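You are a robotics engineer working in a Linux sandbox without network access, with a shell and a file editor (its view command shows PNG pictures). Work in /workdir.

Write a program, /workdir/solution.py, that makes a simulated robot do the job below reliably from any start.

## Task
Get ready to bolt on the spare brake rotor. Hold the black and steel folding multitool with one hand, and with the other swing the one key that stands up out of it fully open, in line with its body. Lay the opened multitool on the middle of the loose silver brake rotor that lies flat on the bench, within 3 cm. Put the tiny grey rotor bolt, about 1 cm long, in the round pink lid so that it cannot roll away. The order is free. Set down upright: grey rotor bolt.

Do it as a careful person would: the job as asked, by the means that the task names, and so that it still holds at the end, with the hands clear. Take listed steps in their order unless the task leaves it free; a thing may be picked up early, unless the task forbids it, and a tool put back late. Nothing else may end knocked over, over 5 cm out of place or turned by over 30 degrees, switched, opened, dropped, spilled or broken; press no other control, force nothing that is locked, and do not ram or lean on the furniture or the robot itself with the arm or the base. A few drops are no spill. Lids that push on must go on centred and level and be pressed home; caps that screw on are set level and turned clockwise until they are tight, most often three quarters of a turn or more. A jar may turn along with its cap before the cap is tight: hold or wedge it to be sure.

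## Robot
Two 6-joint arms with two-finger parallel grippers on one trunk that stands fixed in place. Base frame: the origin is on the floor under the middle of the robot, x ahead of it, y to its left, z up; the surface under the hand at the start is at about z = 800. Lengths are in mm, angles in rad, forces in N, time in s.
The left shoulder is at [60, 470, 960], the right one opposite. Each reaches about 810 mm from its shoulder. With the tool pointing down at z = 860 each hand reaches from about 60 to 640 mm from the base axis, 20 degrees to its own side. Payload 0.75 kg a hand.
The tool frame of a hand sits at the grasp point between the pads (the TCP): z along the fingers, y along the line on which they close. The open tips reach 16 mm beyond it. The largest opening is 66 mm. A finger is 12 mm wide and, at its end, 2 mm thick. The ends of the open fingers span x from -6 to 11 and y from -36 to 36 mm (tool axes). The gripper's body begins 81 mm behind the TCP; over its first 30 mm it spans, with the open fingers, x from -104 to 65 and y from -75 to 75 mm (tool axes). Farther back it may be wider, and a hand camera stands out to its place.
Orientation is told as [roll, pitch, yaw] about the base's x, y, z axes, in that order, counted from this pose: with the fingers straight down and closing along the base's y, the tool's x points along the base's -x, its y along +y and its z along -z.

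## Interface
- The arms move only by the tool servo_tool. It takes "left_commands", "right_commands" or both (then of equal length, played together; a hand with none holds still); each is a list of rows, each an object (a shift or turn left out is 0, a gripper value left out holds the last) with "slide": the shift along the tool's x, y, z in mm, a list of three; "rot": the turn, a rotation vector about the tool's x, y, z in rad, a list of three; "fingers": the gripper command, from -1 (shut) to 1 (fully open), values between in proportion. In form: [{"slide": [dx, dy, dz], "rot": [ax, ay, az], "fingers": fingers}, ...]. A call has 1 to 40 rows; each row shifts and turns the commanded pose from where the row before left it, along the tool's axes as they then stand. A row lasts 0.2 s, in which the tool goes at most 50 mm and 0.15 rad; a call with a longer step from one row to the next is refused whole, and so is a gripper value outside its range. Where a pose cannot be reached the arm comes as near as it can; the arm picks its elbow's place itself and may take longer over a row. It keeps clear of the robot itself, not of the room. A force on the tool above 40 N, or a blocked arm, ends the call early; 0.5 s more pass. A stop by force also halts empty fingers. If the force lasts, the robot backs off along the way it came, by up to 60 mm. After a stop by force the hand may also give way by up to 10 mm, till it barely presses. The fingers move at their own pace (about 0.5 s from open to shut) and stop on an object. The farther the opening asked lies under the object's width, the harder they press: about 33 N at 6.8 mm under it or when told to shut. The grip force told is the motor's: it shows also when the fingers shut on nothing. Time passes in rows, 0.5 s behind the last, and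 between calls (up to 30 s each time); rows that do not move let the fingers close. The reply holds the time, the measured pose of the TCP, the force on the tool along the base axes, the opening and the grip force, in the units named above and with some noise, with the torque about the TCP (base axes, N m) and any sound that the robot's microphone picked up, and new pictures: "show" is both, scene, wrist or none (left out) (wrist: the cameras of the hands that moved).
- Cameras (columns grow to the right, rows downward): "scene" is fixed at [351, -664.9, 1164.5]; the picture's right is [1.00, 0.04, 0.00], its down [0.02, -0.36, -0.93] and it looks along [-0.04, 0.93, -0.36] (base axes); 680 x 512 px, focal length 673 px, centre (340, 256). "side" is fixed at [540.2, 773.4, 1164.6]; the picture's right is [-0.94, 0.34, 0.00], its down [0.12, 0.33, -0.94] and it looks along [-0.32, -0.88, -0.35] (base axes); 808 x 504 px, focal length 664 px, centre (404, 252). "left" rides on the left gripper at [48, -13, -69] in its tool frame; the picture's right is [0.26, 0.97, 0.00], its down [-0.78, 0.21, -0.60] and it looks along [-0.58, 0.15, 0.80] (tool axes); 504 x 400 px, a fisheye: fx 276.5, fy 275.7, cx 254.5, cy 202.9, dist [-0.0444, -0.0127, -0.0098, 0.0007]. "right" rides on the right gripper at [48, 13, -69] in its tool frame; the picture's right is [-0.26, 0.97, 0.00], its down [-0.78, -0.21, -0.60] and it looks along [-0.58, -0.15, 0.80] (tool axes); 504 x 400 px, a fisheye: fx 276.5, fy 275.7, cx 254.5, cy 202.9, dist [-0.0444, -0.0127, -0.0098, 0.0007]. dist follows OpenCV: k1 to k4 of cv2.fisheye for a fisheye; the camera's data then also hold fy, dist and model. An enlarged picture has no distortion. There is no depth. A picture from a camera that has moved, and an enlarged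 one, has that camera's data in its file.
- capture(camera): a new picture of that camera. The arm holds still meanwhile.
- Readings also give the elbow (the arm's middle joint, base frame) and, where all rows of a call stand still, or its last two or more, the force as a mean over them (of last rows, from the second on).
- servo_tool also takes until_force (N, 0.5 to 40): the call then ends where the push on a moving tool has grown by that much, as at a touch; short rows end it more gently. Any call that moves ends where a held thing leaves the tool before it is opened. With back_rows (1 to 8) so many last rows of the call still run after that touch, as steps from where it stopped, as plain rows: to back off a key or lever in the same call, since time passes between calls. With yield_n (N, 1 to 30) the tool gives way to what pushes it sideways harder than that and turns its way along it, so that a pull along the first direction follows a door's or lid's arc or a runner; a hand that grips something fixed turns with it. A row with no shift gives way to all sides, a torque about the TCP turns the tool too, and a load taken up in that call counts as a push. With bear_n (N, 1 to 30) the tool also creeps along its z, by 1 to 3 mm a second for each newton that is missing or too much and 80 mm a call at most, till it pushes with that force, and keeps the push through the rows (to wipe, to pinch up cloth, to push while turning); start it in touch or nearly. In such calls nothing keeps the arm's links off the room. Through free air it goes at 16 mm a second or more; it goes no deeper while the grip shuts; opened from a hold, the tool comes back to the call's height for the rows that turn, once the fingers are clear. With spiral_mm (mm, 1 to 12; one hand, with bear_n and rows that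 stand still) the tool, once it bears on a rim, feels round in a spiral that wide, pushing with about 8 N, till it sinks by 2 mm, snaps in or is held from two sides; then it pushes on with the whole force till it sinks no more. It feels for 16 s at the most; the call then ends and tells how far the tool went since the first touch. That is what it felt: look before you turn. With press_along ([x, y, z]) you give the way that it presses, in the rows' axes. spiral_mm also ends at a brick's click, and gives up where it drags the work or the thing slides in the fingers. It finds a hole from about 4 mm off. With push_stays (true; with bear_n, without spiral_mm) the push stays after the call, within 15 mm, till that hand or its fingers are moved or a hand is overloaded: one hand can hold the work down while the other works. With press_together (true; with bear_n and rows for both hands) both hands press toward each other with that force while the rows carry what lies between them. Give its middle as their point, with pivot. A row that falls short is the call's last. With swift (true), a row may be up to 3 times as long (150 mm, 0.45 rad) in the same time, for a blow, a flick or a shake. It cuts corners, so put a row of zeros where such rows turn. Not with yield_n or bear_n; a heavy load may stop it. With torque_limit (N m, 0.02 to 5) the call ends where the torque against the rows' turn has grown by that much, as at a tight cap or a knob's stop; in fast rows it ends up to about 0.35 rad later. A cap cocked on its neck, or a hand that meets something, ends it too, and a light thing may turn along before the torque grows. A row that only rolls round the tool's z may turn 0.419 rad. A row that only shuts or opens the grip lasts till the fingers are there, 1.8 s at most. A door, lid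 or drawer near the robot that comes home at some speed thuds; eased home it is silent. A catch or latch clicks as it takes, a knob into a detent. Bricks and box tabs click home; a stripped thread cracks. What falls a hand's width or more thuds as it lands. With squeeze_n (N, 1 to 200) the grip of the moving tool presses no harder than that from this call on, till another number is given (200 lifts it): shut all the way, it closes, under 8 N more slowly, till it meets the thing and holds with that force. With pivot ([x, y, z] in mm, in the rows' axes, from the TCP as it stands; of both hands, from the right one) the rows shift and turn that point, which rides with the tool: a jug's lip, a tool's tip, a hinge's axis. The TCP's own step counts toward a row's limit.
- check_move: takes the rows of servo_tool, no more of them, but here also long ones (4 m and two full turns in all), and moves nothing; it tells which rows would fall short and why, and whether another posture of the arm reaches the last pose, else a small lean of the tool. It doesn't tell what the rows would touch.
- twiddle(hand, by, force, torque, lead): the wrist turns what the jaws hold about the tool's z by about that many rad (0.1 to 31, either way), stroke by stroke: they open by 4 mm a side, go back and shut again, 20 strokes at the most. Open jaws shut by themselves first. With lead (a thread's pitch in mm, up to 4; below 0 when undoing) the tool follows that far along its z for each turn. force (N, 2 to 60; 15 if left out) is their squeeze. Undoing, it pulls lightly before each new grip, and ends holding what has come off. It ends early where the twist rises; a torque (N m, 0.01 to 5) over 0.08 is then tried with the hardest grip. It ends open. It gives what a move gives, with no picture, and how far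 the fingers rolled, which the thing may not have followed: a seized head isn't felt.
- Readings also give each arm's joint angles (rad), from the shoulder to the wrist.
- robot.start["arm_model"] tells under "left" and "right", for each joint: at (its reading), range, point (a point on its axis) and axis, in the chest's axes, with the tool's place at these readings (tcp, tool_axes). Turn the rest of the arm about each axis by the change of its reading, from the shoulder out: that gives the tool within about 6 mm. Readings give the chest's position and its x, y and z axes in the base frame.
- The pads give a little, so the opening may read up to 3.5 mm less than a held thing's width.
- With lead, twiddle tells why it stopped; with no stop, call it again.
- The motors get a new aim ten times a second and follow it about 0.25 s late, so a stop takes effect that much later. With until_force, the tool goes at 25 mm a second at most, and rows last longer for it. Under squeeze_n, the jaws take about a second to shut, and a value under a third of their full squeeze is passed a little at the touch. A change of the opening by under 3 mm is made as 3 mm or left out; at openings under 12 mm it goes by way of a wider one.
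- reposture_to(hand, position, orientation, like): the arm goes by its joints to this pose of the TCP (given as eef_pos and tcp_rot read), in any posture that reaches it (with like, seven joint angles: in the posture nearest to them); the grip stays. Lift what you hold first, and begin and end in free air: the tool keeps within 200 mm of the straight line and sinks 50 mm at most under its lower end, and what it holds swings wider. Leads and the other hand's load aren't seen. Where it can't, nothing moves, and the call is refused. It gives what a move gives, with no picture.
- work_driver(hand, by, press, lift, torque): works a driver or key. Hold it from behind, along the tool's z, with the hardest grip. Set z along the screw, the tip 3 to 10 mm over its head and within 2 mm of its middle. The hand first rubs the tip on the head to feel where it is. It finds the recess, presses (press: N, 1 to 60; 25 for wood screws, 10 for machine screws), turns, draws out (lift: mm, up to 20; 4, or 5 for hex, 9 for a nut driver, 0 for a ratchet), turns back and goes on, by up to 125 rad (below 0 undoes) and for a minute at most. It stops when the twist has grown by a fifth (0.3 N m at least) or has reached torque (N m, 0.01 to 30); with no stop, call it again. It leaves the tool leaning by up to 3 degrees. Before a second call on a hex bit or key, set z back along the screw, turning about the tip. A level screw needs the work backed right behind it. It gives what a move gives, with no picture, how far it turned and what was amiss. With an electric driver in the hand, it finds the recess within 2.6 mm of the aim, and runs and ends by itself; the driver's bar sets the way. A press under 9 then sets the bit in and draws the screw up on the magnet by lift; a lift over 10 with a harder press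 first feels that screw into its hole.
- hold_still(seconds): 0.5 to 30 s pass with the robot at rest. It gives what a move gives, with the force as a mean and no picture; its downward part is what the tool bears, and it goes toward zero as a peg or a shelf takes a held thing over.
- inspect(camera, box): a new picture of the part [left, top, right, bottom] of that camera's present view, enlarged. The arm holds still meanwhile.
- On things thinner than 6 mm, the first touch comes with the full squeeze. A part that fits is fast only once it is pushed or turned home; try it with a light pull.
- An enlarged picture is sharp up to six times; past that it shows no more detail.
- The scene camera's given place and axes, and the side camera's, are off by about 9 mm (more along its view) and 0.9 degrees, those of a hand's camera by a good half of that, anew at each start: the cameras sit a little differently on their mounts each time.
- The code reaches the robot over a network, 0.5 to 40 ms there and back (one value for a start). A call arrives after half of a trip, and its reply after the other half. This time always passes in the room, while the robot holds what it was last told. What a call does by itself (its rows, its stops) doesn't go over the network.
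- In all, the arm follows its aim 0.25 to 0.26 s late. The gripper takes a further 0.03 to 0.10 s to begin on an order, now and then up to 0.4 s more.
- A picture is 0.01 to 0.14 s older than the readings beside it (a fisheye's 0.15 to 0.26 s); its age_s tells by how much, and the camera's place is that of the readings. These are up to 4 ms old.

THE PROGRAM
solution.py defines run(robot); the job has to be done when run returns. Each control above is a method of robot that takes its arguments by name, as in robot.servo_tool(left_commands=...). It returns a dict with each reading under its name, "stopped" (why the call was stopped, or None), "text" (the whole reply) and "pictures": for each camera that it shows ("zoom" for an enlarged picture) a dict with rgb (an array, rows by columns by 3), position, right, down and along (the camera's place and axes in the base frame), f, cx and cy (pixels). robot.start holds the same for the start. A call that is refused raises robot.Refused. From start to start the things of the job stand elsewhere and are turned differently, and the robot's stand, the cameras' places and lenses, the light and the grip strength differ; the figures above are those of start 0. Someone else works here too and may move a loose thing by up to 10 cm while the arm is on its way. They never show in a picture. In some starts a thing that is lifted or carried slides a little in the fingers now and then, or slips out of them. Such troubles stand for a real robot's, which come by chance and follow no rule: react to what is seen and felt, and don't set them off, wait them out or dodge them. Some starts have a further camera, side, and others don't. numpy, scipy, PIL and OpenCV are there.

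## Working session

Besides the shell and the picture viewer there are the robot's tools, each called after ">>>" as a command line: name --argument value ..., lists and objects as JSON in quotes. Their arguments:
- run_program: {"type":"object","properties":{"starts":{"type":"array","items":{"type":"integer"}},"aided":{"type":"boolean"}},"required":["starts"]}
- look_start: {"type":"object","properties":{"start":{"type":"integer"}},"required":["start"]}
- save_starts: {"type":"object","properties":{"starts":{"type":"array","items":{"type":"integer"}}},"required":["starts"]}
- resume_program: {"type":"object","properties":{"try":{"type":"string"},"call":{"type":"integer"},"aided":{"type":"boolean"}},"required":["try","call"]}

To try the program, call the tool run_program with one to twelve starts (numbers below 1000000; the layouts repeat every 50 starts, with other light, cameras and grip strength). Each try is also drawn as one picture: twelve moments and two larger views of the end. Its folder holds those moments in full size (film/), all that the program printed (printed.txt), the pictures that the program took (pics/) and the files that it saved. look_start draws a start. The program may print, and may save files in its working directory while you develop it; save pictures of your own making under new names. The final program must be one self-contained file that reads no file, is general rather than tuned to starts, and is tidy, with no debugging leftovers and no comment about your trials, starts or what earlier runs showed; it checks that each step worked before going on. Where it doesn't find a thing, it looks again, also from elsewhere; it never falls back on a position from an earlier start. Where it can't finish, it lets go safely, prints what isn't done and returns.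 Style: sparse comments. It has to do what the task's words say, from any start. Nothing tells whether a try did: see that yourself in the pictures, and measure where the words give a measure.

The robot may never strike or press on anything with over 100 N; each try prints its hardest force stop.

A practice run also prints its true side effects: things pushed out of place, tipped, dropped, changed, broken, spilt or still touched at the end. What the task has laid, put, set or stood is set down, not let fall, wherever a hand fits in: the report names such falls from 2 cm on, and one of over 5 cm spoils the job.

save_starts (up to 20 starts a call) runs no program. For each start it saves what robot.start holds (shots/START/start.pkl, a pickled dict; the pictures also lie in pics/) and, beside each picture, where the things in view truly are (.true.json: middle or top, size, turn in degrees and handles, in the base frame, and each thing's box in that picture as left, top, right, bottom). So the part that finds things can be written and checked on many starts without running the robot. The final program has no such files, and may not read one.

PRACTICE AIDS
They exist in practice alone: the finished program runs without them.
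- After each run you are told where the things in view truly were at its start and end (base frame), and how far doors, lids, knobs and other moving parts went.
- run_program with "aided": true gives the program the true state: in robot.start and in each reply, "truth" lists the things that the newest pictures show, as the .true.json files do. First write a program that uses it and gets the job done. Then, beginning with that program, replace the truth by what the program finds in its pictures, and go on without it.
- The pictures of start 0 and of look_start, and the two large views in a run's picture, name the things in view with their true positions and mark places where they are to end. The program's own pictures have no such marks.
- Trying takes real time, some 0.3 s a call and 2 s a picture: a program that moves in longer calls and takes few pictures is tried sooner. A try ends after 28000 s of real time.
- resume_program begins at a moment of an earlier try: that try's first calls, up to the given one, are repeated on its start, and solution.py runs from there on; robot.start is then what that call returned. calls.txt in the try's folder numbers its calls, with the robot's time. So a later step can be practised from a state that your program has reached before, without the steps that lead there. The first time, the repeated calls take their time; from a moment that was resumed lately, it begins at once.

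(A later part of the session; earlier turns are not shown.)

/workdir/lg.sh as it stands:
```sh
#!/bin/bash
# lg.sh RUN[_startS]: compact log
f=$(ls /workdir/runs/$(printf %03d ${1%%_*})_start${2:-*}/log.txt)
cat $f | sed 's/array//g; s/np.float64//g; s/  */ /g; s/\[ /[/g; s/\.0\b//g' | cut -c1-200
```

```bash
cd /workdir && cat src/a_geom.py src/c_arm.py
```

```text
import cv2
import numpy as np
from scipy.spatial.transform import Rotation

BENCH = 800.0
UP = np.array([0.0, 0.0, 1.0])
TOOL_DOWN = np.diag([-1.0, 1.0, -1.0])
rad = np.radians
norm = np.linalg.norm


def turn(vector):
    return cv2.Rodrigues(np.asarray(vector, float))[0]


def turn_of(matrix):
    return Rotation.from_matrix(matrix).as_rotvec()


def unit(vector):
    return np.asarray(vector, float) / norm(vector)


def wrap(angle):
    return (angle + np.pi) % (2 * np.pi) - np.pi


def heading(angle):
    return np.array([np.cos(angle), np.sin(angle), 0.0])


def bearing(vector):
    return np.arctan2(vector[1], vector[0])


class Pose:
    def __init__(self, p=(0, 0, 0), R=np.eye(3)):
        self.p, self.R = np.array(p, float), np.array(R, float)

    def __call__(self, points):
        return np.asarray(points, float) @ self.R.T + self.p

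    def __matmul__(self, other):
        return Pose(self(other.p), self.R @ other.R)

    def inverse(self):
        return Pose(-self.R.T @ self.p, self.R.T)

    def moved(self, shift):
        return Pose(self.p + shift, self.R)

    @property
    def yaw(self):
        return bearing(self.R[:, 0])

    @property
    def tilt(self):
        return np.arccos(np.clip(self.R[2, 2], -1, 1))


def on_bench(point):
    return np.array([point[0], point[1], BENCH])


def apart(a, b):
    return norm(np.subtract(a, b)[..., :2], axis=-1)


def flat(p, yaw=0.0):
    return Pose(p, turn(UP * yaw))


# ---------------------------------------------------------------- arms

class Trouble(Exception):
    """A step did not work."""


TOOL_ON_ARM = turn([0, np.pi / 2, 0])
TIPS = Pose([4.0, 0.0, 16.0])
WIDE = 66.0
CRUISE = BENCH + 90
FINE = (1.3, 0.5, 1.0)
JOINT_LAG = np.array([0.003, 0.018, 0.008, 0.004, 0.005, 0.004])
JOINT_STIFFNESS = np.array([250.0, 300.0, 300.0, 60.0, 60.0, 60.0]) * 1000
HOUSING = np.vstack([block((55,), (-25, 25), (-78,)), block((64,), (-25, 25), (-100,)), block((-25, 25), (-75, 75), (-85,)),
                     block((-105,), (-25, 25), (-118,)), block((-117,), (-25, 25), (-138,))])


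def hand_axes(yaw, tilt=0.0):
    """Fingers down, then leant by tilt toward the heading yaw, which is the side away from the hand's camera."""
    return turn(UP * yaw) @ TOOL_DOWN @ turn([0, -tilt, 0])


def backed(hand, distance):
    return hand.moved(-distance * hand.R[:, 2])


class Arm:
    """Moves the hand's frame, making up for the joints' friction and for the error of the readings."""

    def __init__(self, robot, name):
        self.robot, self.name = robot, name
        model = robot.start["arm_model"][name]
        shoulder, elbow, wrist, tcp = np.array([*(model["point"][k] for k in (1, 3, 5)), model["tcp"]])
        self.shoulder = shoulder + robot.start["chest position"]
        self.links = norm(elbow - shoulder), norm(wrist - elbow), norm(tcp - wrist)
        self.errors = np.zeros(10)  # of the six joints' readings, the camera's three angles and the hand's height
        self.doubt = np.diag(np.append(rad([1, 1, 1.3, 2, 2, 2, 0.5, 0.5, 0.5]), 1.0) ** 2)
        self.read(robot.start)
        self.reset()
        self.lens = View(robot.start["pictures"][name])
        self.mount = self.hand.inverse() @ self.lens.camera
        self.aligned = False
        self.load = self.held = self.other = None

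    def reset(self):
        self.aim, self.lags = self.tcp, np.array([-JOINT_LAG, JOINT_LAG])

    def read(self, reply):
        axes = Rotation.from_euler("xyz", reply[self.name + "_tcp_rot"]).as_matrix() @ TOOL_DOWN
        self.tcp = Pose(reply[self.name + "_eef_pos"], axes)
        self.q = self.joints(self.tcp)
        self.width = reply[self.name + "_gripper_width"]

    def hand_with(self, errors):
        return (self.tcp_at(self.q + errors[:6]) @ TIPS).moved(errors[9] * UP)

    def camera_with(self, errors):
        return self.hand_with(errors) @ Pose(R=turn(errors[6:9])) @ self.mount

    @property
    def hand(self):
        return self.hand_with(self.errors)

    @property
    def camera(self):
        return self.camera_with(self.errors)

    def azimuth(self, point):
        return bearing(point - self.shoulder)

    def joints(self, tcp):
        upper, fore, hand = self.links
        span = tcp.p - hand * tcp.R[:, 2] - self.shoulder
        reach = np.clip(norm(span), 50, upper + fore - 4)
        swing = bearing(span)
        lift = np.arcsin(span[2] / norm(span)) + np.arccos((upper ** 2 + reach ** 2 - fore ** 2) / (2 * upper * reach))
        elbow = np.arccos((reach ** 2 - upper ** 2 - fore ** 2) / (2 * upper * fore))
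        w = (turn(UP * swing) @ turn([0, elbow - lift, 0])).T @ tcp.R @ TOOL_ON_ARM.T
        wrist = np.arctan2(w[1, 0], -w[2, 0]), np.arccos(np.clip(w[0, 0], -1, 1)), np.arctan2(w[0, 1], w[0, 2])
        return np.array([swing, lift, elbow, *wrist])

    def tcp_at(self, q):
        upper, fore, hand = self.links
        a = turn(UP * q[0]) @ turn([0, -q[1], 0])
        b = a @ turn([0, q[2], 0])
        axes = b @ turn([q[3], 0, 0]) @ turn([0, q[4], 0]) @ turn([q[5], 0, 0]) @ TOOL_ON_ARM
        return Pose(self.shoulder + upper * a[:, 0] + fore * b[:, 0] + hand * axes[:, 2], axes)

    def slopes(self, q):
        """How the tool shifts with each joint."""
        return np.array([self.tcp_at(q + step).p - self.tcp_at(q - step).p for step in np.eye(6) / 2000]) * 1000

    def miss(self, q):
        """The turns of the three large joints that would bring the tool to where q puts it."""
        return np.append(np.linalg.solve(self.slopes(q)[:3].T, self.tcp_at(q).p - self.tcp.p), np.zeros(3))

    def strain(self, hand):
        """0 for an easy pose, 1 at the edge of what the arm can hold well."""
        tcp = hand @ TIPS.inverse()
        reach = norm(tcp.p - self.links[2] * tcp.R[:, 2] - self.shoulder)
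        twist, pitch, roll = np.abs(self.joints(tcp)[3:])
        return max(0, (reach - 520) / 70, (240 - reach) / 80, (twist - 1.1) / 0.5, (0.6 - pitch) / 0.35,
                   (pitch - 1.6) / 0.2, (roll - 2.6) / 0.3)

    def send(self, aims, opening=None):
        rows = []
        for aim, width in zip(aims, np.broadcast_to(opening, len(aims))):
            step = self.aim.inverse() @ aim
            spin = turn_of(step.R)
            n = int(max(norm(step.p) / 49, norm(spin) / 0.148)) + 1
            fingers = {} if width is None else {"fingers": float(np.clip(2 * width / WIDE - 1, -1, 1))}
            rows += [{"slide": (turn(-spin * k / n) @ step.p / n).tolist(), "rot": (spin / n).tolist(), **fingers}
                     for k in range(n)]
            self.aim = aim
        for i in range(0, len(rows), 40):
            reply = self.robot.servo_tool(**{self.name + "_commands": rows[i:i + 40]})
            self.read(reply)
            self.other.read(reply)
            if reply["stopped"]:
                self.reset()
                self.other.reset()
                raise Trouble(f"the {self.name} arm {reply['stopped']}")

    def follow(self, hands, opening=None, push=None, trim=False):
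        """Each joint's aim leads it by the lag that its friction causes. Moves without a push teach these lags."""
        q, lead, aims = self.q, self.lags.mean(0), []
        for hand in hands:
            before, q = q, self.joints(hand.moved(-self.errors[9] * UP) @ TIPS.inverse()) - self.errors[:6]
            lead = np.clip(lead + (30 * self.miss(q) if trim else 10 * (q - before)), *self.lags)
            loaded = q if push is None else q + self.slopes(q) @ push / JOINT_STIFFNESS
            aims.append(self.tcp_at(loaded + lead))
        self.send(aims + [aims[-1], self.tcp_at(loaded + self.lags.mean(0))], opening)
        if push is None:
            self.lags += 0.8 * (lead == self.lags) * np.clip(self.miss(q), -0.012, 0.012)
            self.lags.sort(0)

    def path(self, start, goal, speed=30.0):
        def split(hand):
            lean = np.cross(-UP, hand.R[:, 2])
            lean *= np.arccos(np.clip(-hand.R[2, 2], -1, 1)) / max(norm(lean), 1e-9)
            ahead = self.azimuth(backed(hand, 200).p)
            yaw = bearing((turn(-lean) @ hand.R @ TOOL_DOWN)[:, 0])
            return np.array([*hand.p, *(turn(-yaw * UP) @ lean), ahead + wrap(yaw - ahead)])

        a = split(start)
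        d = split(goal) - a
        n = int(1.4 * max(norm(d[:3]) / speed, norm(d[3:]) / 0.12)) + 2
        shares = (1 - np.cos(np.pi * np.arange(1, n + 1) / n)) / 2
        return [Pose(s[:3], turn(UP * s[6]) @ turn(s[3:6]) @ TOOL_DOWN) for s in a + shares[:, None] * d]

    def go(self, goal, speed=30.0, opening=None, within=6.0):
        """within: the error allowed along the hand's x, y and z."""
        self.follow(self.path(self.hand, goal, speed), opening)
        for _ in range(12):
            error = (goal.p - self.hand.p) @ goal.R
            off = np.abs(error) > within
            if not off.any():
                return
            if off[0] or off[2] or abs(error[1]) > 2.5:
                self.follow([goal], trim=True)
            else:
                self.send([self.aim.moved(error[1] * self.aim.R[:, 1])] * 2)
        if norm(goal.p - self.hand.p) > 3 * np.max(within):
            raise Trouble(f"the {self.name} hand does not get to its place")

    def travel(self, goal, opening=WIDE):
        """Goes there clear of all that stands on the bench, leaving and arriving along the fingers."""
        def high(hand):
            return backed(hand, max(0, CRUISE - hand.p[2]) / -hand.R[2, 2])

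        if self.hand.p[2] < CRUISE - 10:
            self.go(high(self.hand), within=12)
        self.go(high(goal), opening=opening)
        if goal.p[2] < CRUISE:
            self.go(goal, 20, within=3)

    def park(self):
        goal = Pose([280, 0.87 * self.shoulder[1], BENCH + 200], hand_axes(0))
        if norm(goal.p - self.hand.p) > 20:
            self.travel(goal)

    def facing(self, point, distance, tilt=0.15):
        """An easy pose that points at the point from that far."""
        poses = [backed(Pose(point, hand_axes(self.azimuth(point), t)), distance) for t in np.arange(tilt, 0.95, 0.05)]
        return min(poses, key=lambda pose: max(self.strain(pose), 0.3))

    def grip(self, *openings):
        self.send([self.aim] * len(openings), openings)

    def relax(self):
        self.follow([self.hand], push=0 * UP)

    def touch_down(self, goal):
        """Lowers the hand at goal till it meets something."""
        self.go(goal.moved(6 * UP), 6, within=1.5)
        for depth in np.arange(-4.5, 14, 1.5):
            self.follow([goal.moved(-depth * UP)], push=0 * UP)
            if self.hand.p[2] - goal.p[2] + depth > 3.2:
                return self.relax()
        raise Trouble(f"the {self.name} hand finds nothing to set its load on")

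    def fingers(self):
        return placed(finger_parts(self.width - 1, -1, 62, HIDDEN), self.hand)

    def look(self, point, radius):
        """A picture from the hand's camera, enlarged as far as the radius round the point allows."""
        lens = self.lens
        lens.camera = self.camera
        half = max(1.05 * lens.scale(point) * radius, 30)
        if half > 125:
            return View(self.robot.capture(camera=self.name)["pictures"][self.name], lens.camera)
        middle = np.clip(lens.project(point), half, [lens.w - half, lens.h - half])
        box = [int(x) for x in (*(middle - half), *(middle + half))]
        return View(self.robot.inspect(camera=self.name, box=box)["pictures"]["zoom"], lens.camera)

    def find_own_tips(self):
        """Corrects the camera's place on the hand."""
        hand = self.hand
        view = self.look(hand.p, self.width / 2 + 8)
        parts = finger_parts(self.width, 0, 24, BLACK) + finger_parts(self.width, 22, 60, HIDDEN)
        fits = [fit(view, parts, hand @ Pose([x, y, 0]), [8, 8, 8, .002, .002, .002], 30)
                for x, y in ((0, 0), (6, 6), (6, -6), (-6, 6), (-6, -6))]
        tips, share = max(fits, key=lambda found: found[1])
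        if share < 0.6:
            raise Trouble(f"the {self.name} camera does not make out its fingers")
        self.mount = tips.inverse() @ view.camera

    def learn(self, seen, height, wobble):
        """A Kalman step on the arm's errors, from a thing that lies level at that height, seen so by the camera."""
        def miss(errors):
            pose = self.camera_with(errors) @ seen
            return np.append(pose.R[:2, 2], pose.p[2] - height)

        self.doubt[9, 9] += 1.0
        now = miss(self.errors)
        slope = np.transpose([miss(self.errors + step) - now for step in np.eye(10) / 1e4]) * 1e4
        noise = np.array([wobble, wobble, norm(seen.p) / 200])
        weight = np.linalg.inv(slope @ self.doubt @ slope.T + np.diag(noise ** 2))
        if now @ weight @ now < 25:
            gain = self.doubt @ slope.T @ weight
            self.errors -= gain @ now
            self.doubt -= gain @ slope @ self.doubt

    def feel_floor(self, goal, height):
        """Learns how high the hand is, by a light touch of the open fingers on a surface at that height."""
        self.touch_down(goal)
        self.errors[9] += height - self.hand(block((-4.85, 4.85), (-self.width / 2, self.width / 2), (0,)))[:, 2].min()
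```

```bash
cd /workdir && cat src/b_view.py
```

```text
# ---------------------------------------------------------------- pictures

class View:
    """A picture with its camera."""

    def __init__(self, data, camera=None):
        self.rgb = data["rgb"]
        self.h, self.w = self.rgb.shape[:2]
        self.camera = camera or Pose(data["position"], np.transpose([data["right"], data["down"], data["along"]]))
        self.f = np.array([data["f"], data.get("fy", data["f"])], float)
        self.centre = np.array([data["cx"], data["cy"]], float) - 0.5
        self.dist = data["dist"] if data.get("model") == "fisheye" else None
        r, g, b = np.moveaxis(np.log(self.rgb.astype(np.float32) + 8), -1, 0)
        self.tones = np.dstack([(r + g + b) / 3, b - r, r + b - 2 * g])  # light, grey, pink
        self.smooth = cv2.GaussianBlur(self.tones, (0, 0), 0.8)

    @property
    def eye(self):
        return self.camera.p

    def project(self, points):
        c = (np.asarray(points, float) - self.eye) @ self.camera.R
        if self.dist is None:
            return self.centre + self.f * c[..., :2] / np.maximum(c[..., 2:], 1.0)
        r = np.maximum(norm(c[..., :2], axis=-1, keepdims=True), 1e-9)
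        angle = np.minimum(np.arctan2(r, c[..., 2:]), 1.3)
        bent = angle * (1 + sum(k * angle ** (2 * i + 2) for i, k in enumerate(self.dist)))
        return self.centre + self.f * c[..., :2] * bent / r

    def ray(self, pixel):
        d = (np.asarray(pixel, float) - self.centre) / self.f
        if self.dist is not None:
            d = cv2.fisheye.undistortPoints(d.reshape(1, 1, 2), np.eye(3), np.array(self.dist, float)).ravel()
        return self.camera.R @ unit(np.append(d, 1.0))

    def inside(self, pixels, margin=2):
        u, v = pixels[..., 0], pixels[..., 1]
        ok = (u > margin) & (v > margin) & (u < self.w - 1 - margin) & (v < self.h - 1 - margin)
        if self.dist is not None:
            ok &= norm((pixels - self.centre) / self.f, axis=-1) < 0.9
        return ok

    def scale(self, point):
        """Pixels for a millimetre at that point."""
        d = np.asarray(point, float) - self.eye
        return self.f[0] / (norm(d) if self.dist is not None else max(d @ self.camera.R[:, 2], 1.0))


def sample(image, pixels, mode=cv2.INTER_LINEAR):
    pixels = np.asarray(pixels, np.float32)
    grid = pixels.reshape(len(pixels), -1, 2)
    out = cv2.remap(image, grid, None, mode, borderMode=cv2.BORDER_REPLICATE)
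    return out.reshape(pixels.shape[:-1] + image.shape[2:])


# ---------------------------------------------------------------- shapes, as lists of convex parts

WOOD, BLACK, STEEL, GREY, PINK, HIDDEN = range(6)
TONES = np.array([[0, 0, 0], [-0.8, 0.55, 0.1], [0.3, 0.45, 0.05], [0, 0.55, 0.1], [-0.2, 0.15, 1.1], [0, 0, 0]],
                 np.float32)
TONE_WEIGHT = np.array([1.0, 2.5, 1.5], np.float32)


def ring(centre, axis, radius, n=20):
    axis = unit(axis)
    u = unit(np.cross(axis, UP if abs(axis[2]) < 0.9 else [1.0, 0, 0]))
    a = np.linspace(0, 2 * np.pi, n, endpoint=False)[:, None]
    return np.asarray(centre, float) + radius * (np.cos(a) * u + np.sin(a) * np.cross(axis, u))


def rod(a, b, radius, n=20):
    axis = np.subtract(b, a)
    return np.vstack([ring(a, axis, radius, n), ring(b, axis, radius, n)])


def block(xs, ys, zs):
    return np.array([[x, y, z] for x in xs for y in ys for z in zs], float)


# The multitool's frame: x toward the hinge of the standing key, z up, origin in the middle of the body.
HINGE = np.array([31.0, 8.1, 0.0])
KEY_LENGTH = 50.0


def key_way(angle):
    return np.array([-np.cos(angle), 0.0, np.sin(angle)])


def key_part(angle):
    return rod(HINGE + 6 * key_way(angle), HINGE + KEY_LENGTH * key_way(angle), 2.2, 10), STEEL


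def multitool_parts(angle=None):
    parts = []
    for side in (-1, 1):
        ys = (side * 16.6, side * 19.5)
        parts += [(block((x, x + 13.5), ys, (-5.8, 5.8)), BLACK) for x in np.arange(-27, 27, 13.5)]
        for x in (-31, 31):
            parts.append((rod([x, ys[0], 0], [x, ys[1], 0], 7.0), BLACK))
            parts.append((rod([x, ys[1], 0], [x, side * 20.9, 0], 4.2), STEEL))
    for slot, radius in enumerate((1.65, 2.2, 2.25, 2.75, None, 1.35)):
        y, x = 5.4 * slot - 13.5, -31 if slot % 2 else 31
        parts.append((rod([x, y - 2.3, 0], [x, y + 2.3, 0], 5.9), STEEL))
        parts.append((rod([-x, y - 2.5, 0], [-x, y + 2.5, 0], 4.0), BLACK))
        if radius:
            ends = np.sign(x) * np.linspace(25, -18, 4)
            parts += [(rod([a, y, 0], [b, y, 0], radius, 8), STEEL) for a, b in zip(ends, ends[1:])]
    return parts + ([] if angle is None else [key_part(angle)])


BOLT_FOOT, BOLT_LYING = 8.6, 4.7  # the height of its head's middle
BOLT_HEAD = ((-1.4, 3.6), (-0.8, 4.3), (0.0, 4.5), (1.0, 4.2), (1.8, 3.5), (2.3, 2.6))


class Thing:
    """rests: how it may lie on the bench. cell: the grain of a search. freedom: the error that a search leaves.
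    wobble: the error of its tilt as a picture tells it.
    bulk: what the hands keep off, as rings of (middle, inner radius, outer radius, height)."""

    def __init__(self, name, parts, rests, cell, freedom, wobble, bulk):
        self.name, self.parts, self.rests, self.cell = name, parts, rests, cell
        self.freedom, self.wobble, self.bulk = freedom, wobble, bulk
        self.corners = np.vstack([points for points, _ in parts])
        self.radius = norm(self.corners, axis=1).max()


LID = Thing("pink lid", [(rod(0 * UP, 12 * UP, 97.5, 72), PINK)], [Pose()], 3.0, [20, 20, 12, .08, .08, .001], 0.025,
            [(0 * UP, 86, 98, 12)])
ROTOR = Thing("brake rotor", [(rod(0 * UP, 2 * UP, 80, 72), GREY), (ring(2.0 * UP, UP, 62.6, 48), WOOD),
                              (ring(2.1 * UP, UP, 30, 32), GREY), (ring(2.2 * UP, UP, 17), WOOD)],
              [Pose()], 2.5, [20, 20, 12, .08, .08, .001], 0.01, [(0 * UP, 0, 80, 2)])
MULTITOOL = Thing("multitool", multitool_parts(), [flat(7 * UP, yaw) for yaw in rad(np.arange(0, 180, 10))], 1.3,
                  [6, 6, 6, .05, .05, .1], 0.03, [([x, 0, 0], 0, 26, 14) for x in (-20, 20)] + [(HINGE, 0, 20, 55)])
BOLT = Thing("bolt", [(rod(-BOLT_FOOT * UP, -UP, 2.3), GREY),
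                      (np.vstack([ring(z * UP, UP, r, 24) for z, r in BOLT_HEAD]), GREY), (ring(2.4 * UP, UP, 1.8, 12), BLACK)],
             [Pose(BOLT_FOOT * UP)] + [flat(BOLT_LYING * UP, yaw) @ Pose(R=turn([0, rad(74), 0])) for yaw in rad(np.arange(0, 360, 30))],
             0.6, [3, 3, 3, .1, .1, .4], None, [(0 * UP, 0, 15, 16)])


def finger_parts(width, start, end, stuff):
    """A stretch of both fingers in the hand's frame, whose origin lies midway between their ends."""
    finger = np.vstack([block((-4.85 - 0.364 * d, 4.85 + 0.171 * d), (0.102 * d, 1.7 + 0.514 * d), (-d,)) for d in (start, end)])
    return [((finger + [0, width / 2 - 0.2, 0]) * [1, side, 1], stuff) for side in (-1, 1)]


def placed(parts, pose):
    return [(pose(points), stuff) for points, stuff in parts]


def paint(parts, eye, project, shape):
    """Index of the nearest part at each pixel (-1: none), and each part's outline."""
    index = np.full(shape, -1, np.int16)
    hulls = {}
    for i in np.argsort([-norm(points.mean(0) - eye) for points, _ in parts]):
        pixels = np.clip(project(parts[i][0]), -3000, 3000)
        hulls[i] = cv2.convexHull(pixels.astype(np.float32), returnPoints=False).ravel()
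        cv2.fillConvexPoly(index, np.round(pixels[hulls[i]] * 8).astype(np.int32), int(i), shift=3)
    return index, hulls


def edges(view, parts, ground=WOOD, spacing=3.0):
    """Visible borders between unlike stuffs: points in space, outward normals in the picture, tone steps."""
    index, hulls = paint(parts, view.eye, view.project, (view.h, view.w))
    stuffs = np.array([stuff for _, stuff in parts] + [ground])
    points, ahead, owner = [], [], []
    for i, hull in hulls.items():
        loop = parts[i][0][np.append(hull, hull[0])]
        run = np.append(0, np.cumsum(norm(np.diff(view.project(loop), axis=0), axis=1)))
        if stuffs[i] == HIDDEN or not spacing < run[-1] < 20000:
            continue
        at = np.arange(spacing / 2, run[-1], spacing)
        points.append(np.stack([np.interp(at, run, c) for c in loop.T], -1))
        ahead.append(np.stack([np.interp(at + 0.2, run, c) for c in loop.T], -1))
        owner.append(np.full(len(at), i))
    if not points:
        return np.zeros((0, 3)), np.zeros((0, 2)), np.zeros((0, 3))
    points, owner = np.vstack(points), np.concatenate(owner)
    pixels = view.project(points)
    along = view.project(np.vstack(ahead)) - pixels
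    normals = along[:, ::-1] * [1, -1] / np.maximum(norm(along, axis=1, keepdims=True), 1e-9)
    inner = sample(index, pixels - normals, cv2.INTER_NEAREST)
    outer = stuffs[sample(index, pixels + 2.5 * normals, cv2.INTER_NEAREST)]
    keep = view.inside(pixels, 4) & (inner == owner) & (outer != stuffs[owner]) & (outer != HIDDEN)
    return points[keep], normals[keep], (TONES[outer] - TONES[stuffs[owner]])[keep]


def match_edges(view, points, normals, steps, reach):
    """Offset of the best fitting tone step along each normal, and its strength (1: as expected)."""
    offsets = np.arange(-reach - 2, reach + 3)
    profile = sample(view.smooth, view.project(points)[:, None] + offsets[:, None] * normals[:, None])
    weights = steps * TONE_WEIGHT ** 2
    profile = np.einsum("nkc,nc->nk", profile, weights / np.sum(weights * steps, 1, keepdims=True))
    rise = profile[:, 2:] - profile[:, :-2]
    favour = np.exp(-0.5 * (offsets[2:-2] / (0.8 * reach)) ** 2)
    best = np.argmax(np.minimum(rise[:, 1:-1], 0.8) * favour + 0.01 * rise[:, 1:-1], 1) + 1
    a, b, c = (rise[np.arange(len(best)), best + k] for k in (-1, 0, 1))
    fine = np.clip(0.5 * (c - a) / np.maximum(2 * b - a - c, 1e-3), -1, 1)
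    return offsets[best + 1] + fine, 2 * b


def fit(view, parts, pose, freedom, slack, hidden=(), ground=WOOD):
    """Moves the shape onto the picture's edges. freedom: expected error of x, y, z and of three turns;
    slack: that error in pixels. Returns the pose and the share of its edges that were found."""
    first, freedom, share = pose, np.array(freedom, float), 0.0
    for reach in np.geomspace(np.clip(slack, 4, 30), 1.8, 7).round().astype(int):
        points, normals, steps = edges(view, placed(parts, pose) + list(hidden), ground)
        if len(points) < 12:
            return pose, 0.0
        offset, strength = match_edges(view, points, normals, steps, reach)
        arm, pixels = points - pose.p, view.project(points)
        moves = [*np.eye(3), *(np.cross(axis, arm) for axis in np.eye(3))]
        slope = np.stack([np.sum((view.project(points + 0.01 * m) - pixels) * normals, 1) for m in moves], 1) * 100
        gone = np.append(pose.p - first.p, turn_of(pose.R @ first.R.T))
        step = np.zeros(6)
        for spread in (reach, reach / 2, reach / 3, reach / 4):
            miss = offset - slope @ step
            weight = np.clip(strength, 0, 1) / (1 + (miss / max(spread, 0.7)) ** 2) ** 2 / max(reach, 3)
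            step = np.linalg.solve(slope.T @ (slope * weight[:, None]) + np.diag(freedom ** -2.0),
                                   slope.T @ (offset * weight) - gone / freedom ** 2)
        pose = Pose(pose.p + step[:3], turn(step[3:]) @ pose.R)
        share = np.mean((np.abs(offset - slope @ step) < 1.5) & (strength > 0.3))
    return pose, share


def search(view, parts, rests, centre, radius, cell, hidden=(), count=1, ground=WOOD):
    """Likely poses of a shape within radius of centre, as (score, pose). rests: the ways in which it may lie."""
    shapes = [placed(parts, rest.moved(centre)) for rest in rests]
    level = np.vstack([points for points, _ in shapes[0]])[:, 2].mean()

    def from_above(points):
        return (view.eye + (points - view.eye) * (level - view.eye[2]) / (points[:, 2:] - view.eye[2]) - centre)[:, :2] / cell

    outlines = [from_above(np.vstack([points for points, _ in shape])) for shape in shapes]
    rim = np.ceil(np.abs(np.vstack(outlines)).max(0)).astype(int) + 5
    span = rim + int(radius / cell)
    xs, ys = np.meshgrid(*(centre[k] + cell * np.arange(-span[k], span[k] + 1) for k in (0, 1)))
    pixels = view.project(np.dstack([xs, ys, np.full(xs.shape, level)]))
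    seen = view.inside(pixels)
    if hidden:
        seen &= sample(paint(hidden, view.eye, view.project, (view.h, view.w))[0], pixels, cv2.INTER_NEAREST) < 0
    if seen.sum() < 50:
        return []
    image = sample(cv2.GaussianBlur(view.tones, (0, 0), max(0.3, 0.3 * cell * view.scale(centre))), pixels)
    image = np.where(seen[..., None], image - np.median(image[seen], 0), 0).astype(np.float32)
    image = cv2.GaussianBlur(image * TONE_WEIGHT, (0, 0), 1.0)
    tones = TONES[[stuff for _, stuff in parts] + [ground]] * TONE_WEIGHT
    scores = []
    for shape, outline in zip(shapes, outlines):
        low, high = np.floor(outline.min(0)).astype(int) - 4, np.ceil(outline.max(0)).astype(int) + 4
        index, _ = paint(shape, view.eye, lambda points: from_above(points) - low, (high - low + 1)[::-1])
        pattern = cv2.GaussianBlur(tones[index], (0, 0), 1.0)
        (left, top), (right, bottom) = rim + low, 2 * span - rim + high + 1
        area = image[top:bottom, left:right]
        gain = cv2.matchTemplate(area, pattern, cv2.TM_CCOEFF) / np.sum((pattern - pattern.mean((0, 1))) ** 2)
        scores.append(np.clip(gain / 0.7, 0, 1) * cv2.matchTemplate(area, pattern, cv2.TM_CCOEFF_NORMED))
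    best, turned = np.max(scores, 0), np.argmax(scores, 0)
    found = []
    for _ in range(count):
        row, column = np.unravel_index(np.argmax(best), best.shape)
        shift = cell * (np.array([column, row]) - int(radius / cell))
        found.append((best[row, column], rests[turned[row, column]].moved(centre + np.append(shift, 0))))
        cv2.circle(best, (int(column), int(row)), int(rim.min()), 0, -1)
    return found


def levelled(pose):
    """The correction of the world that lays this pose flat on the bench."""
    lean = turn(np.cross(pose.R[:, 2], UP))
    return Pose(on_bench(pose.p) - lean @ pose.p, lean)


def key_angle(view, body):
    """How far the key is open, and how clearly its two flanks show."""
    angles = rad(np.arange(45, 188, 1.0))
    ways = np.array([key_way(angle) for angle in angles])[:, None]
    along = np.append(np.arange(12, KEY_LENGTH, 2.0), KEY_LENGTH + np.arange(3, 10, 2.0))
    axis = body(HINGE + along[:, None] * ways)
    across = np.cross(ways @ body.R.T, axis - view.eye)
    across /= norm(across, axis=-1, keepdims=True)
    offsets = np.arange(-3.6, 3.7, 0.4)
    pixels = view.project(axis[:, :, None] + offsets[:, None] * across[:, :, None])
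    profile = sample(view.smooth, pixels) * TONE_WEIGHT
    steps = norm(profile[:, :, 2:] - profile[:, :, :-2], axis=-1) * view.inside(pixels[:, :, 1:-1])
    flanks = np.minimum(np.minimum(steps[..., 1:6].max(-1), steps[..., -6:-1].max(-1)), 0.4) / 0.4
    score = flanks[:, along < KEY_LENGTH].mean(1) - 0.4 * flanks[:, along > KEY_LENGTH].mean(1)
    score = np.convolve(score, [0.25, 0.5, 0.25], "same")
    return angles[np.argmax(score)], score.max()
```

```bash
cd /workdir && cat src/z_spy.py; cat src/nobolt.py; cat vlib.py; cat devlib.py; cat edlib.py; ./lg.sh 21 | grep -v -e search -e '^ #' -e ' fit' | sed -n 25,140p
```

```text
# ---- development only
import pickle, time, traceback
np.set_printoptions(precision=1, suppress=True, linewidth=220)
TRUTH = {}
SPY = {'n': 0, 'last': None, 'views': [], 'fits': []}
NAMES = {'bolt': 'spare bolt', 'multitool': 'folding multitool', 'pink lid': 'pink tub lid', 'brake rotor': 'slotted brake rotor'}
def log(*a):
    print(*a, file=open('log.txt', 'a'))
class Spy:
    def __init__(s, robot):
        s.r = robot; s.start = robot.start; s.Refused = robot.Refused; s.note(robot.start)
    def note(s, r):
        for t in r.get('truth') or []:
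            TRUTH[t['name']] = t
        if 'left_eef_pos' in r: SPY['last'] = r
    def __getattr__(s, k):
        f = getattr(s.r, k)
        def g(**kw):
            r = f(**kw); SPY['n'] += 1
            s.note(r)
            extra = [l for l in r['text'].split('\n') if l and not l.startswith(('left_', 'right_', 'chest', 'time_s', 'left joints', 'right joints', 'truth', 'stops so far'))]
            if k not in ('inspect', 'capture') and extra: log('      TEXT', str(extra)[:600])
            return r
        return g
def hook(owner, name):
    old = getattr(owner, name) if owner else globals()[name]
    def deco(f):
        def new(*a, **k): return f(old, *a, **k)
        if owner: setattr(owner, name, new)
        else: globals()[name] = new
    return deco
def tr(name):
    t = TRUTH.get(NAMES.get(name, name))
    if not t: return ''
    return f"true {t['centre']} yaw {t['yaw']} tilt {t['tilt']}" + (f" key {TRUTH['star key']['now']}" if name == 'multitool' and 'star key' in TRUTH else '')
@hook(Arm, 'send')
def _(old, self, aims, opening=None):
    try: old(self, aims, opening)
    finally:
        r = SPY['last']; g = getattr(self, 'goal', None)
        log(f"    #{SPY['n']} {self.name[0]} t{r['time_s']:.0f} n{len(aims)} at", self.hand.p, 'err', (self.hand.p - g.p) @ g.R if g else '', 'F', np.round(r[self.name + '_contact_force']).astype(int), 'w', self.width)
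@hook(Arm, 'follow')
def _(old, self, hands, *a, **k):
    self.goal = hands[-1]
    return old(self, hands, *a, **k)
@hook(Arm, 'look')
def _(old, self, *a):
    v = old(self, *a)
    v.id = len(SPY['views']); V_LAST[0] = v
    SPY['views'].append(dict(n=SPY['n'], arm=self.name, jpg=cv2.imencode('.jpg', v.rgb, [1, 97])[1], cam=(v.camera.p, v.camera.R), f=v.f, centre=v.centre, dist=v.dist, hand=(self.hand.p, self.hand.R), tcp=(self.tcp.p, self.tcp.R), q=SPY['last'][self.name + '_joint angles'], w=self.width, truth={k: TRUTH.get(k) for k in [*NAMES.values(), 'star key']}, fits=[], keys=[], searches=[]))
    return v
def nm(parts): return ([t.name for t in (LID, ROTOR, MULTITOOL, BOLT) if t.parts is parts] + ['fingers'])[0]
@hook(None, 'fit')
def _(old, view, parts, pose, freedom, slack, hidden=(), ground=WOOD):
    p, s = old(view, parts, pose, freedom, slack, hidden, ground)
    if hasattr(view, 'id'):
        SPY['views'][view.id]['fits'].append((nm(parts), (pose.p, pose.R), (p.p, p.R), s, ground))
        SPY['fits'].append(round(float(s), 2))
    return p, s
@hook(Bench, 'settle')
def _(old, self, view, thing, rest, *a):
    SPY['fits'] = []
    p, s = old(self, view, thing, rest, *a)
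    SPY['views'][view.id]['fits'].append((thing.name, (rest.p, rest.R), (p.p, p.R), s, a[-1]))
    log(f"   fit v{view.id} {thing.name} {s:.2f} by", p.p - rest.p, 'to', p.p, f'yaw {np.degrees(p.yaw):.0f} tilt {np.degrees(p.tilt):.1f}', SPY['fits'][:-1] and SPY['fits'])
    return p, s
@hook(None, 'search')
def _(old, view, parts, rests, centre, radius, *a, **k):
    t = time.process_time(); f = old(view, parts, rests, centre, radius, *a, **k)
    if hasattr(view, 'id'):
        SPY['views'][view.id]['searches'].append((nm(parts), centre, radius))
        log(f'   search v{view.id} {nm(parts)} r{radius} {time.process_time() - t:.1f}s', [round(float(s), 2) for s, _ in f])
    return f
@hook(None, 'key_angle')
def _(old, view, body, *a):
    r = old(view, body, *a); SPY['views'][view.id]['keys'].append(((body.p, body.R), r))
    if len(SPY['views'][view.id]['fits']) == 0: log(f'   key v{view.id} {np.degrees(r[0]):.0f} clarity {r[1]:.2f} body yaw {np.degrees(body.yaw):.0f}', tr('multitool'))
    return r
@hook(Bench, 'spot')
def _(old, self, arm, thing, *a):
    p = old(self, arm, thing, *a)
    log('  SPOT', arm.name, thing.name, (p.p, round(np.degrees(p.yaw)), round(np.degrees(p.tilt))) if p else None, tr(thing.name), 'err', np.degrees(arm.errors[1:6]), round(arm.errors[9], 1), 'lag', np.round(arm.lags[:, :3].T.ravel() * 1000).astype(int))
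    return p
def traced(owner, name):
    @hook(owner, name)
    def _(old, self, *a, **k):
        log(name.upper(), f"#{SPY['n']} t{SPY['last']['time_s']:.0f}", *[getattr(x, 'name', x.p if isinstance(x, Pose) else round(x, 2) if isinstance(x, float) else '') for x in a])
        try: r = old(self, *a, **k)
        except Trouble as e:
            if name.endswith('_step'): log('TROUBLE', e)
            raise
        if name.startswith('plan') or name.endswith('_step'): log(' ->', name, [x.name if hasattr(x, 'name') else (x.p, round(np.degrees(x.yaw))) if isinstance(x, Pose) else np.round(x, 2).tolist() for x in r] if isinstance(r, (tuple, list)) else r)
        return r
for n in 'bolt_step multitool_step plan_bolt plan_shift take carry put_down recover shift stroke swing_key'.split(): traced(Job, n)
for n in 'find'.split(): traced(Bench, n)
for n in 'feel_floor'.split(): traced(Arm, n)
@hook(Job, 'check_hold')
def _(old, self, arm):
    SPY['fits'] = []; old(self, arm); p = arm.hand @ arm.held
    f = SPY['views'][-1]['fits'][-1]; c = Pose(*f[1]).inverse() @ Pose(*f[2])
    log('  HELD', f"v{len(SPY['views']) - 1}", SPY['fits'], 'change', c.p, np.degrees(turn_of(c.R)), arm.held.p, 'at', p.p, round(np.degrees(p.yaw)), round(np.degrees(p.tilt), 1), tr(arm.load.name))
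ROUNDS = 4
@hook(Job, 'note')
def _(old, self, body, angle, behind, force):
    v = V_LAST[0]; k = key_angle(v, body); r = SPY['last']
    log(f"  STEP v{v.id} aim {np.degrees(angle):.0f} seen {np.degrees(k[0]):.0f} ({k[1]:.2f}) share {SPY['fits'][-1]} behind", behind, 'force', force, 'body', body.p, round(np.degrees(body.yaw)), round(np.degrees(body.tilt), 1), tr('multitool'), 'Fl', np.round(r['left_contact_force']).astype(int))
V_LAST = [None]
@hook(None, 'run')
def _(old, robot):
    try: old(Spy(robot))
    except SystemExit: print('gave up')
    except Exception: log(traceback.format_exc()); raise
    finally: pickle.dump(SPY['views'], open('views.pkl', 'wb'))
@hook(Job, 'recover')
def _(old, self):
    SPY['rec'] = SPY.get('rec', 0) + 1
    if SPY['rec'] > 5: log('GIVING UP'); raise SystemExit
    old(self)
Job.bolt_step = lambda self: True
from devlib import *
load('a_geom','b_view','c_arm','d_job')
import _dev as M
def views(run):
    if isinstance(run,int): run=glob.glob(f'/workdir/runs/{run:03d}_*')[0]
    return pickle.load(open(run+'/views.pkl','rb'))
def V(d):
    rgb=cv2.imdecode(d['jpg'],1)
    data=dict(rgb=rgb,f=d['f'][0],fy=d['f'][1],cx=d['centre'][0]+.5,cy=d['centre'][1]+.5)
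    if d['dist'] is not None: data.update(model='fisheye',dist=d['dist'])
    v=M.View(data,M.Pose(*d['cam'])); v.d=d; v.hand=M.Pose(*d['hand'])
    v.fingers=M.placed(M.finger_parts(d['w']-1,-1,62,M.HIDDEN),v.hand)
    return v
PARTS={t.name:t.parts for t in (M.LID,M.ROTOR,M.MULTITOOL,M.BOLT)}
def show(d,k=1,crop=False,which=-1):
    v=V(d)
    if d['fits'] and d['fits'][which][0] in PARTS:
        n,_,p,s,g=d['fits'][which]
        return overlay(M,v,M.placed(PARTS[n],M.Pose(*p))+v.fingers,k,crop,g)
    return cv2.resize(gam(v.rgb),None,fx=k,fy=k)
if __name__=='__main__':
    vs=views(int(sys.argv[1])); ids=[int(a) for a in sys.argv[2:]]
    ims=[show(vs[i]) for i in ids]
    ims=[cv2.resize(i,None,fx=600/max(i.shape[:2]),fy=600/max(i.shape[:2]),interpolation=cv2.INTER_AREA if max(i.shape)>600 else cv2.INTER_CUBIC) for i in ims]
    mont(ims,'v/a.png',min(3,len(ids)) if len(ids)!=4 else 2,1.0 if len(ids)<=6 else 0.7,ids)
import pickle,numpy as np,sys,cv2,json,glob
from mont import mont
np.set_printoptions(precision=2,suppress=True,linewidth=200)
def start(s): return pickle.load(open(f'/workdir/shots/{s}/start.pkl','rb'))
def truth(s):
    T={}
    for f in glob.glob(f'/workdir/shots/{s}/pics/*.true.json'):
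        for t in json.load(open(f))['things']: T[t['name']]=t
    return T
def loadpic(f):
    f=f[:-4] if f.endswith('.png') else f
    p=json.load(open(f+'.json'))
    for k in ('position','right','down','along','dist'):
        if k in p: p[k]=np.array(p[k],float)
    p['rgb']=cv2.imread(f+'.png')[:,:,::-1].copy()
    return p
def load(*names):
    src=''.join(open(f'/workdir/src/{n}.py').read() for n in names)
    open('/workdir/_dev.py','w').write(src)
def overlay(M,view,parts,k=2,crop=True,ground=0):
    pts,n,st=M.edges(view,parts,ground)
    im=cv2.resize((255*(view.rgb[...,::-1]/255.)**0.7).astype('u1'),None,fx=k,fy=k,interpolation=cv2.INTER_CUBIC)
    uv=(view.project(pts)+0.5)*k-0.5
    for u,v in uv: cv2.circle(im,(int(u*8),int(v*8)),6,(0,255,0),-1,cv2.LINE_AA,3)
    if crop and len(uv):
        a=np.maximum(uv.min(0)-25,0).astype(int);b=(uv.max(0)+25).astype(int)
        im=im[a[1]:b[1],a[0]:b[0]]
    return im
def lastrun(k=1): return sorted(glob.glob('/workdir/runs/*'))[-k]
def gam(rgb,g=0.7): return (255*(rgb[...,::-1]/255.)**g).astype('u1')
class Ed:
    def __init__(s,n): s.p=f'/workdir/src/{n}.py'; s.s=open(s.p).read()
    def __enter__(s): return s
    def __exit__(s,t,*a):
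        if t is None: open(s.p,'w').write(s.s)
    def rep(s,a,b):
        assert a in s.s, a
        s.s=s.s.replace(a,b)
    def between(s,a,b,new):
        i=s.s.index(a); j=s.s.index(b,i) if b else len(s.s)
        s.s=s.s[:i]+new+s.s[j:]
 SPOT right pink lid (([319.3, -79.2, 800. ]), 0, 0) true [316, -74, 806] yaw -88 tilt 0 err [-0. -0.2 -0.5 -0.3 1.2] -0.1 lag [-3 3 -14 15 -11 4]
 SPOT right pink lid (([322.6, -75. , 800. ]), 0, 0) true [316, -74, 806] yaw -88 tilt 0 err [-0. -0.2 -0.6 -0.5 1.1] -0.1 lag [-4 3 -14 9 -11 6]
 SPOT right pink lid (([323.1, -75.3, 800. ]), 0, 0) true [316, -74, 806] yaw -88 tilt 0 err [-0.5 -0.2 -1.7 -1.4 1.6] -1.2 lag [-3 3 -13 9 -10 6]
FIND #61 t98 right multitool
 SPOT right multitool (([468.5, -52.7, 807. ]), -89, 0) true [459, -51, 807] yaw -89 tilt 0 key 70 err [-0.3 -0. -1.7 -1.5 1.6] -0.7 lag [-3 3 -11 9 -10 6]
 SPOT right multitool (([465.3, -52.7, 807. ]), -89, 0) true [459, -51, 807] yaw -89 tilt 0 key 70 err [-0.3 -0. -1.9 -1.4 1.8] 0.2 lag [-3 4 -10 9 -7 5]
 key v24 70 clarity 0.97 body yaw -89 true [459, -51, 807] yaw -89 tilt 0 key 70
SHIFT #69 t108 [465.3 -52.7 807. ]
PLAN_SHIFT #69 t108 [465.3 -52.7 807. ] [460. -60. 807.]
 -> plan_shift ['left', [-12, 0, 0.7], (([460., -60., 807.]), -90)]
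 SPOT left multitool (([461.7, -60.3, 807. ]), -90, 0) true [459, -51, 807] yaw -89 tilt 0 key 70 err [-0. -0.1 -2.2 -2.7 -0.3] 0.4 lag [-3 -1 -5 29 -9 9]
 SPOT left multitool (([461.6, -59.7, 807. ]), -90, 0) true [459, -51, 807] yaw -89 tilt 0 key 70 err [-0. -0.1 -2.2 -2.8 -0.3] 0.5 lag [-5 -1 -4 29 -5 9]
 SPOT left multitool (([460.6, -59.1, 807. ]), -90, 0) true [459, -51, 807] yaw -89 tilt 0 key 70 err [0. -0. -2.2 -2.8 -0.3] 1.1 lag [-5 -1 -7 29 -10 9]
TAKE #81 t131 left multitool [460.6 -59.1 807. ] 
CARRY #82 t133 left [460. -48.3 805.8]
 HELD v29 [0.74] change [0.9 0.1 0.8] [0.5 -1. 0.1] [-9.7 -0. 6.6] at [458.3 -59.8 824.4] -90 0.4 true [456, -52, 825] yaw -90 tilt 0 key 70
PUT_DOWN #87 t139 left [460. -48.3 805.8]
 -> multitool_step None
MULTITOOL_STEP #97 t152
FIND #99 t159 right multitool
 SPOT right multitool (([467.7, -54.3, 807. ]), -89, 0) true [459, -53, 807] yaw -89 tilt 0 key 70 err [-0.3 -0. -1.9 -1.4 1.8] 0.2 lag [-6 2 -9 6 -9 5]
 SPOT right multitool (([466., -55., 807.]), -89, 0) true [459, -53, 807] yaw -89 tilt 0 key 70 err [-0.3 -0.1 -1.9 -1.4 1.8] 0.4 lag [-5 4 -9 6 -8 5]
 key v34 70 clarity 0.97 body yaw -89 true [459, -53, 807] yaw -89 tilt 0 key 70
SHIFT #107 t169 [466. -55. 807.]
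PLAN_SHIFT #107 t169 [466. -55. 807.] [460. -60. 807.]
 -> plan_shift ['left', [-12, 0, 0.7], (([460., -60., 807.]), -90)]
 SPOT left multitool (([461.5, -62.2, 807. ]), -90, 0) true [459, -53, 807] yaw -89 tilt 0 key 70 err [0.1 0.1 -2.2 -2.8 -0.3] 0.1 lag [-4 -2 -11 28 -7 4]
 SPOT left multitool (([461.3, -62. , 807. ]), -90, 0) true [459, -53, 807] yaw -89 tilt 0 key 70 err [0.1 0.1 -2.2 -2.8 -0.3] -0.1 lag [-6 -2 -6 28 -4 4]
 SPOT left multitool (([460.7, -61.7, 807. ]), -90, 0) true [459, -53, 807] yaw -89 tilt 0 key 70 err [0.1 0.1 -2.2 -2.8 -0.3] 0.2 lag [-6 -2 -5 28 -4 4]
TAKE #120 t193 left multitool [460.7 -61.7 807. ] 
CARRY #121 t196 left [460. -48.8 803.9]
 HELD v39 [0.73] change [0.3 0.3 -0.5] [0.5 -0.9 0.6] [-10.6 0. 4.8] at [459.3 -59.1 822.2] -90 0.5 true [457, -51, 823] yaw -89 tilt 0 key 70
PUT_DOWN #125 t200 left [460. -48.8 803.9]
 -> multitool_step None
MULTITOOL_STEP #133 t211
FIND #135 t218 right multitool
 SPOT right multitool (([468.2, -56.5, 807. ]), -92, 0) true [458, -54, 807] yaw -92 tilt 0 key 70 err [-0.3 -0.1 -1.9 -1.3 1.8] 0.4 lag [-8 3 -10 11 -7 5]
 SPOT right multitool (([465.7, -55.6, 807. ]), -91, 0) true [458, -54, 807] yaw -92 tilt 0 key 70 err [-0.3 -0.1 -1.9 -1.3 1.7] 0.2 lag [-5 4 -10 11 -6 5]
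 key v44 70 clarity 0.97 body yaw -91 true [458, -54, 807] yaw -92 tilt 0 key 70
SHIFT #143 t228 [465.7 -55.6 807. ]
PLAN_SHIFT #143 t228 [465.7 -55.6 807. ] [460. -60. 807.]
 -> plan_shift ['left', [-12, 0, 0.82], (([460., -60., 807.]), -91)]
 SPOT left multitool (([460.8, -63.4, 807. ]), -93, 0) true [458, -54, 807] yaw -92 tilt 0 key 70 err [0.1 0.1 -2.2 -2.9 -0.3] 0.2 lag [-7 0 -10 30 -9 6]
 SPOT left multitool (([460.4, -62.6, 807. ]), -93, 0) true [458, -54, 807] yaw -92 tilt 0 key 70 err [0.1 0.1 -2.2 -2.9 -0.3] 0.1 lag [-6 0 -5 30 -4 6]
 SPOT left multitool (([459.9, -62.7, 807. ]), -93, 0) true [458, -54, 807] yaw -92 tilt 0 key 70 err [0.1 0.1 -2.2 -2.9 -0.2] 0.1 lag [-5 0 -4 30 -3 6]
TAKE #153 t249 left multitool [459.9 -62.7 807. ] 
CARRY #154 t252 left [460.3 -48.2 805.2]
 HELD v49 [0.67] change [0.3 0.2 -0.1] [-0.9 -0.5 0.7] [-9.4 -0. 7.4] at [459.8 -60.8 828.9] -91 0.2 true [458, -53, 829] yaw -90 tilt 1 key 70
PUT_DOWN #158 t257 left [460.3 -48.2 805.2]
 -> multitool_step None
RECOVER #169 t270
```

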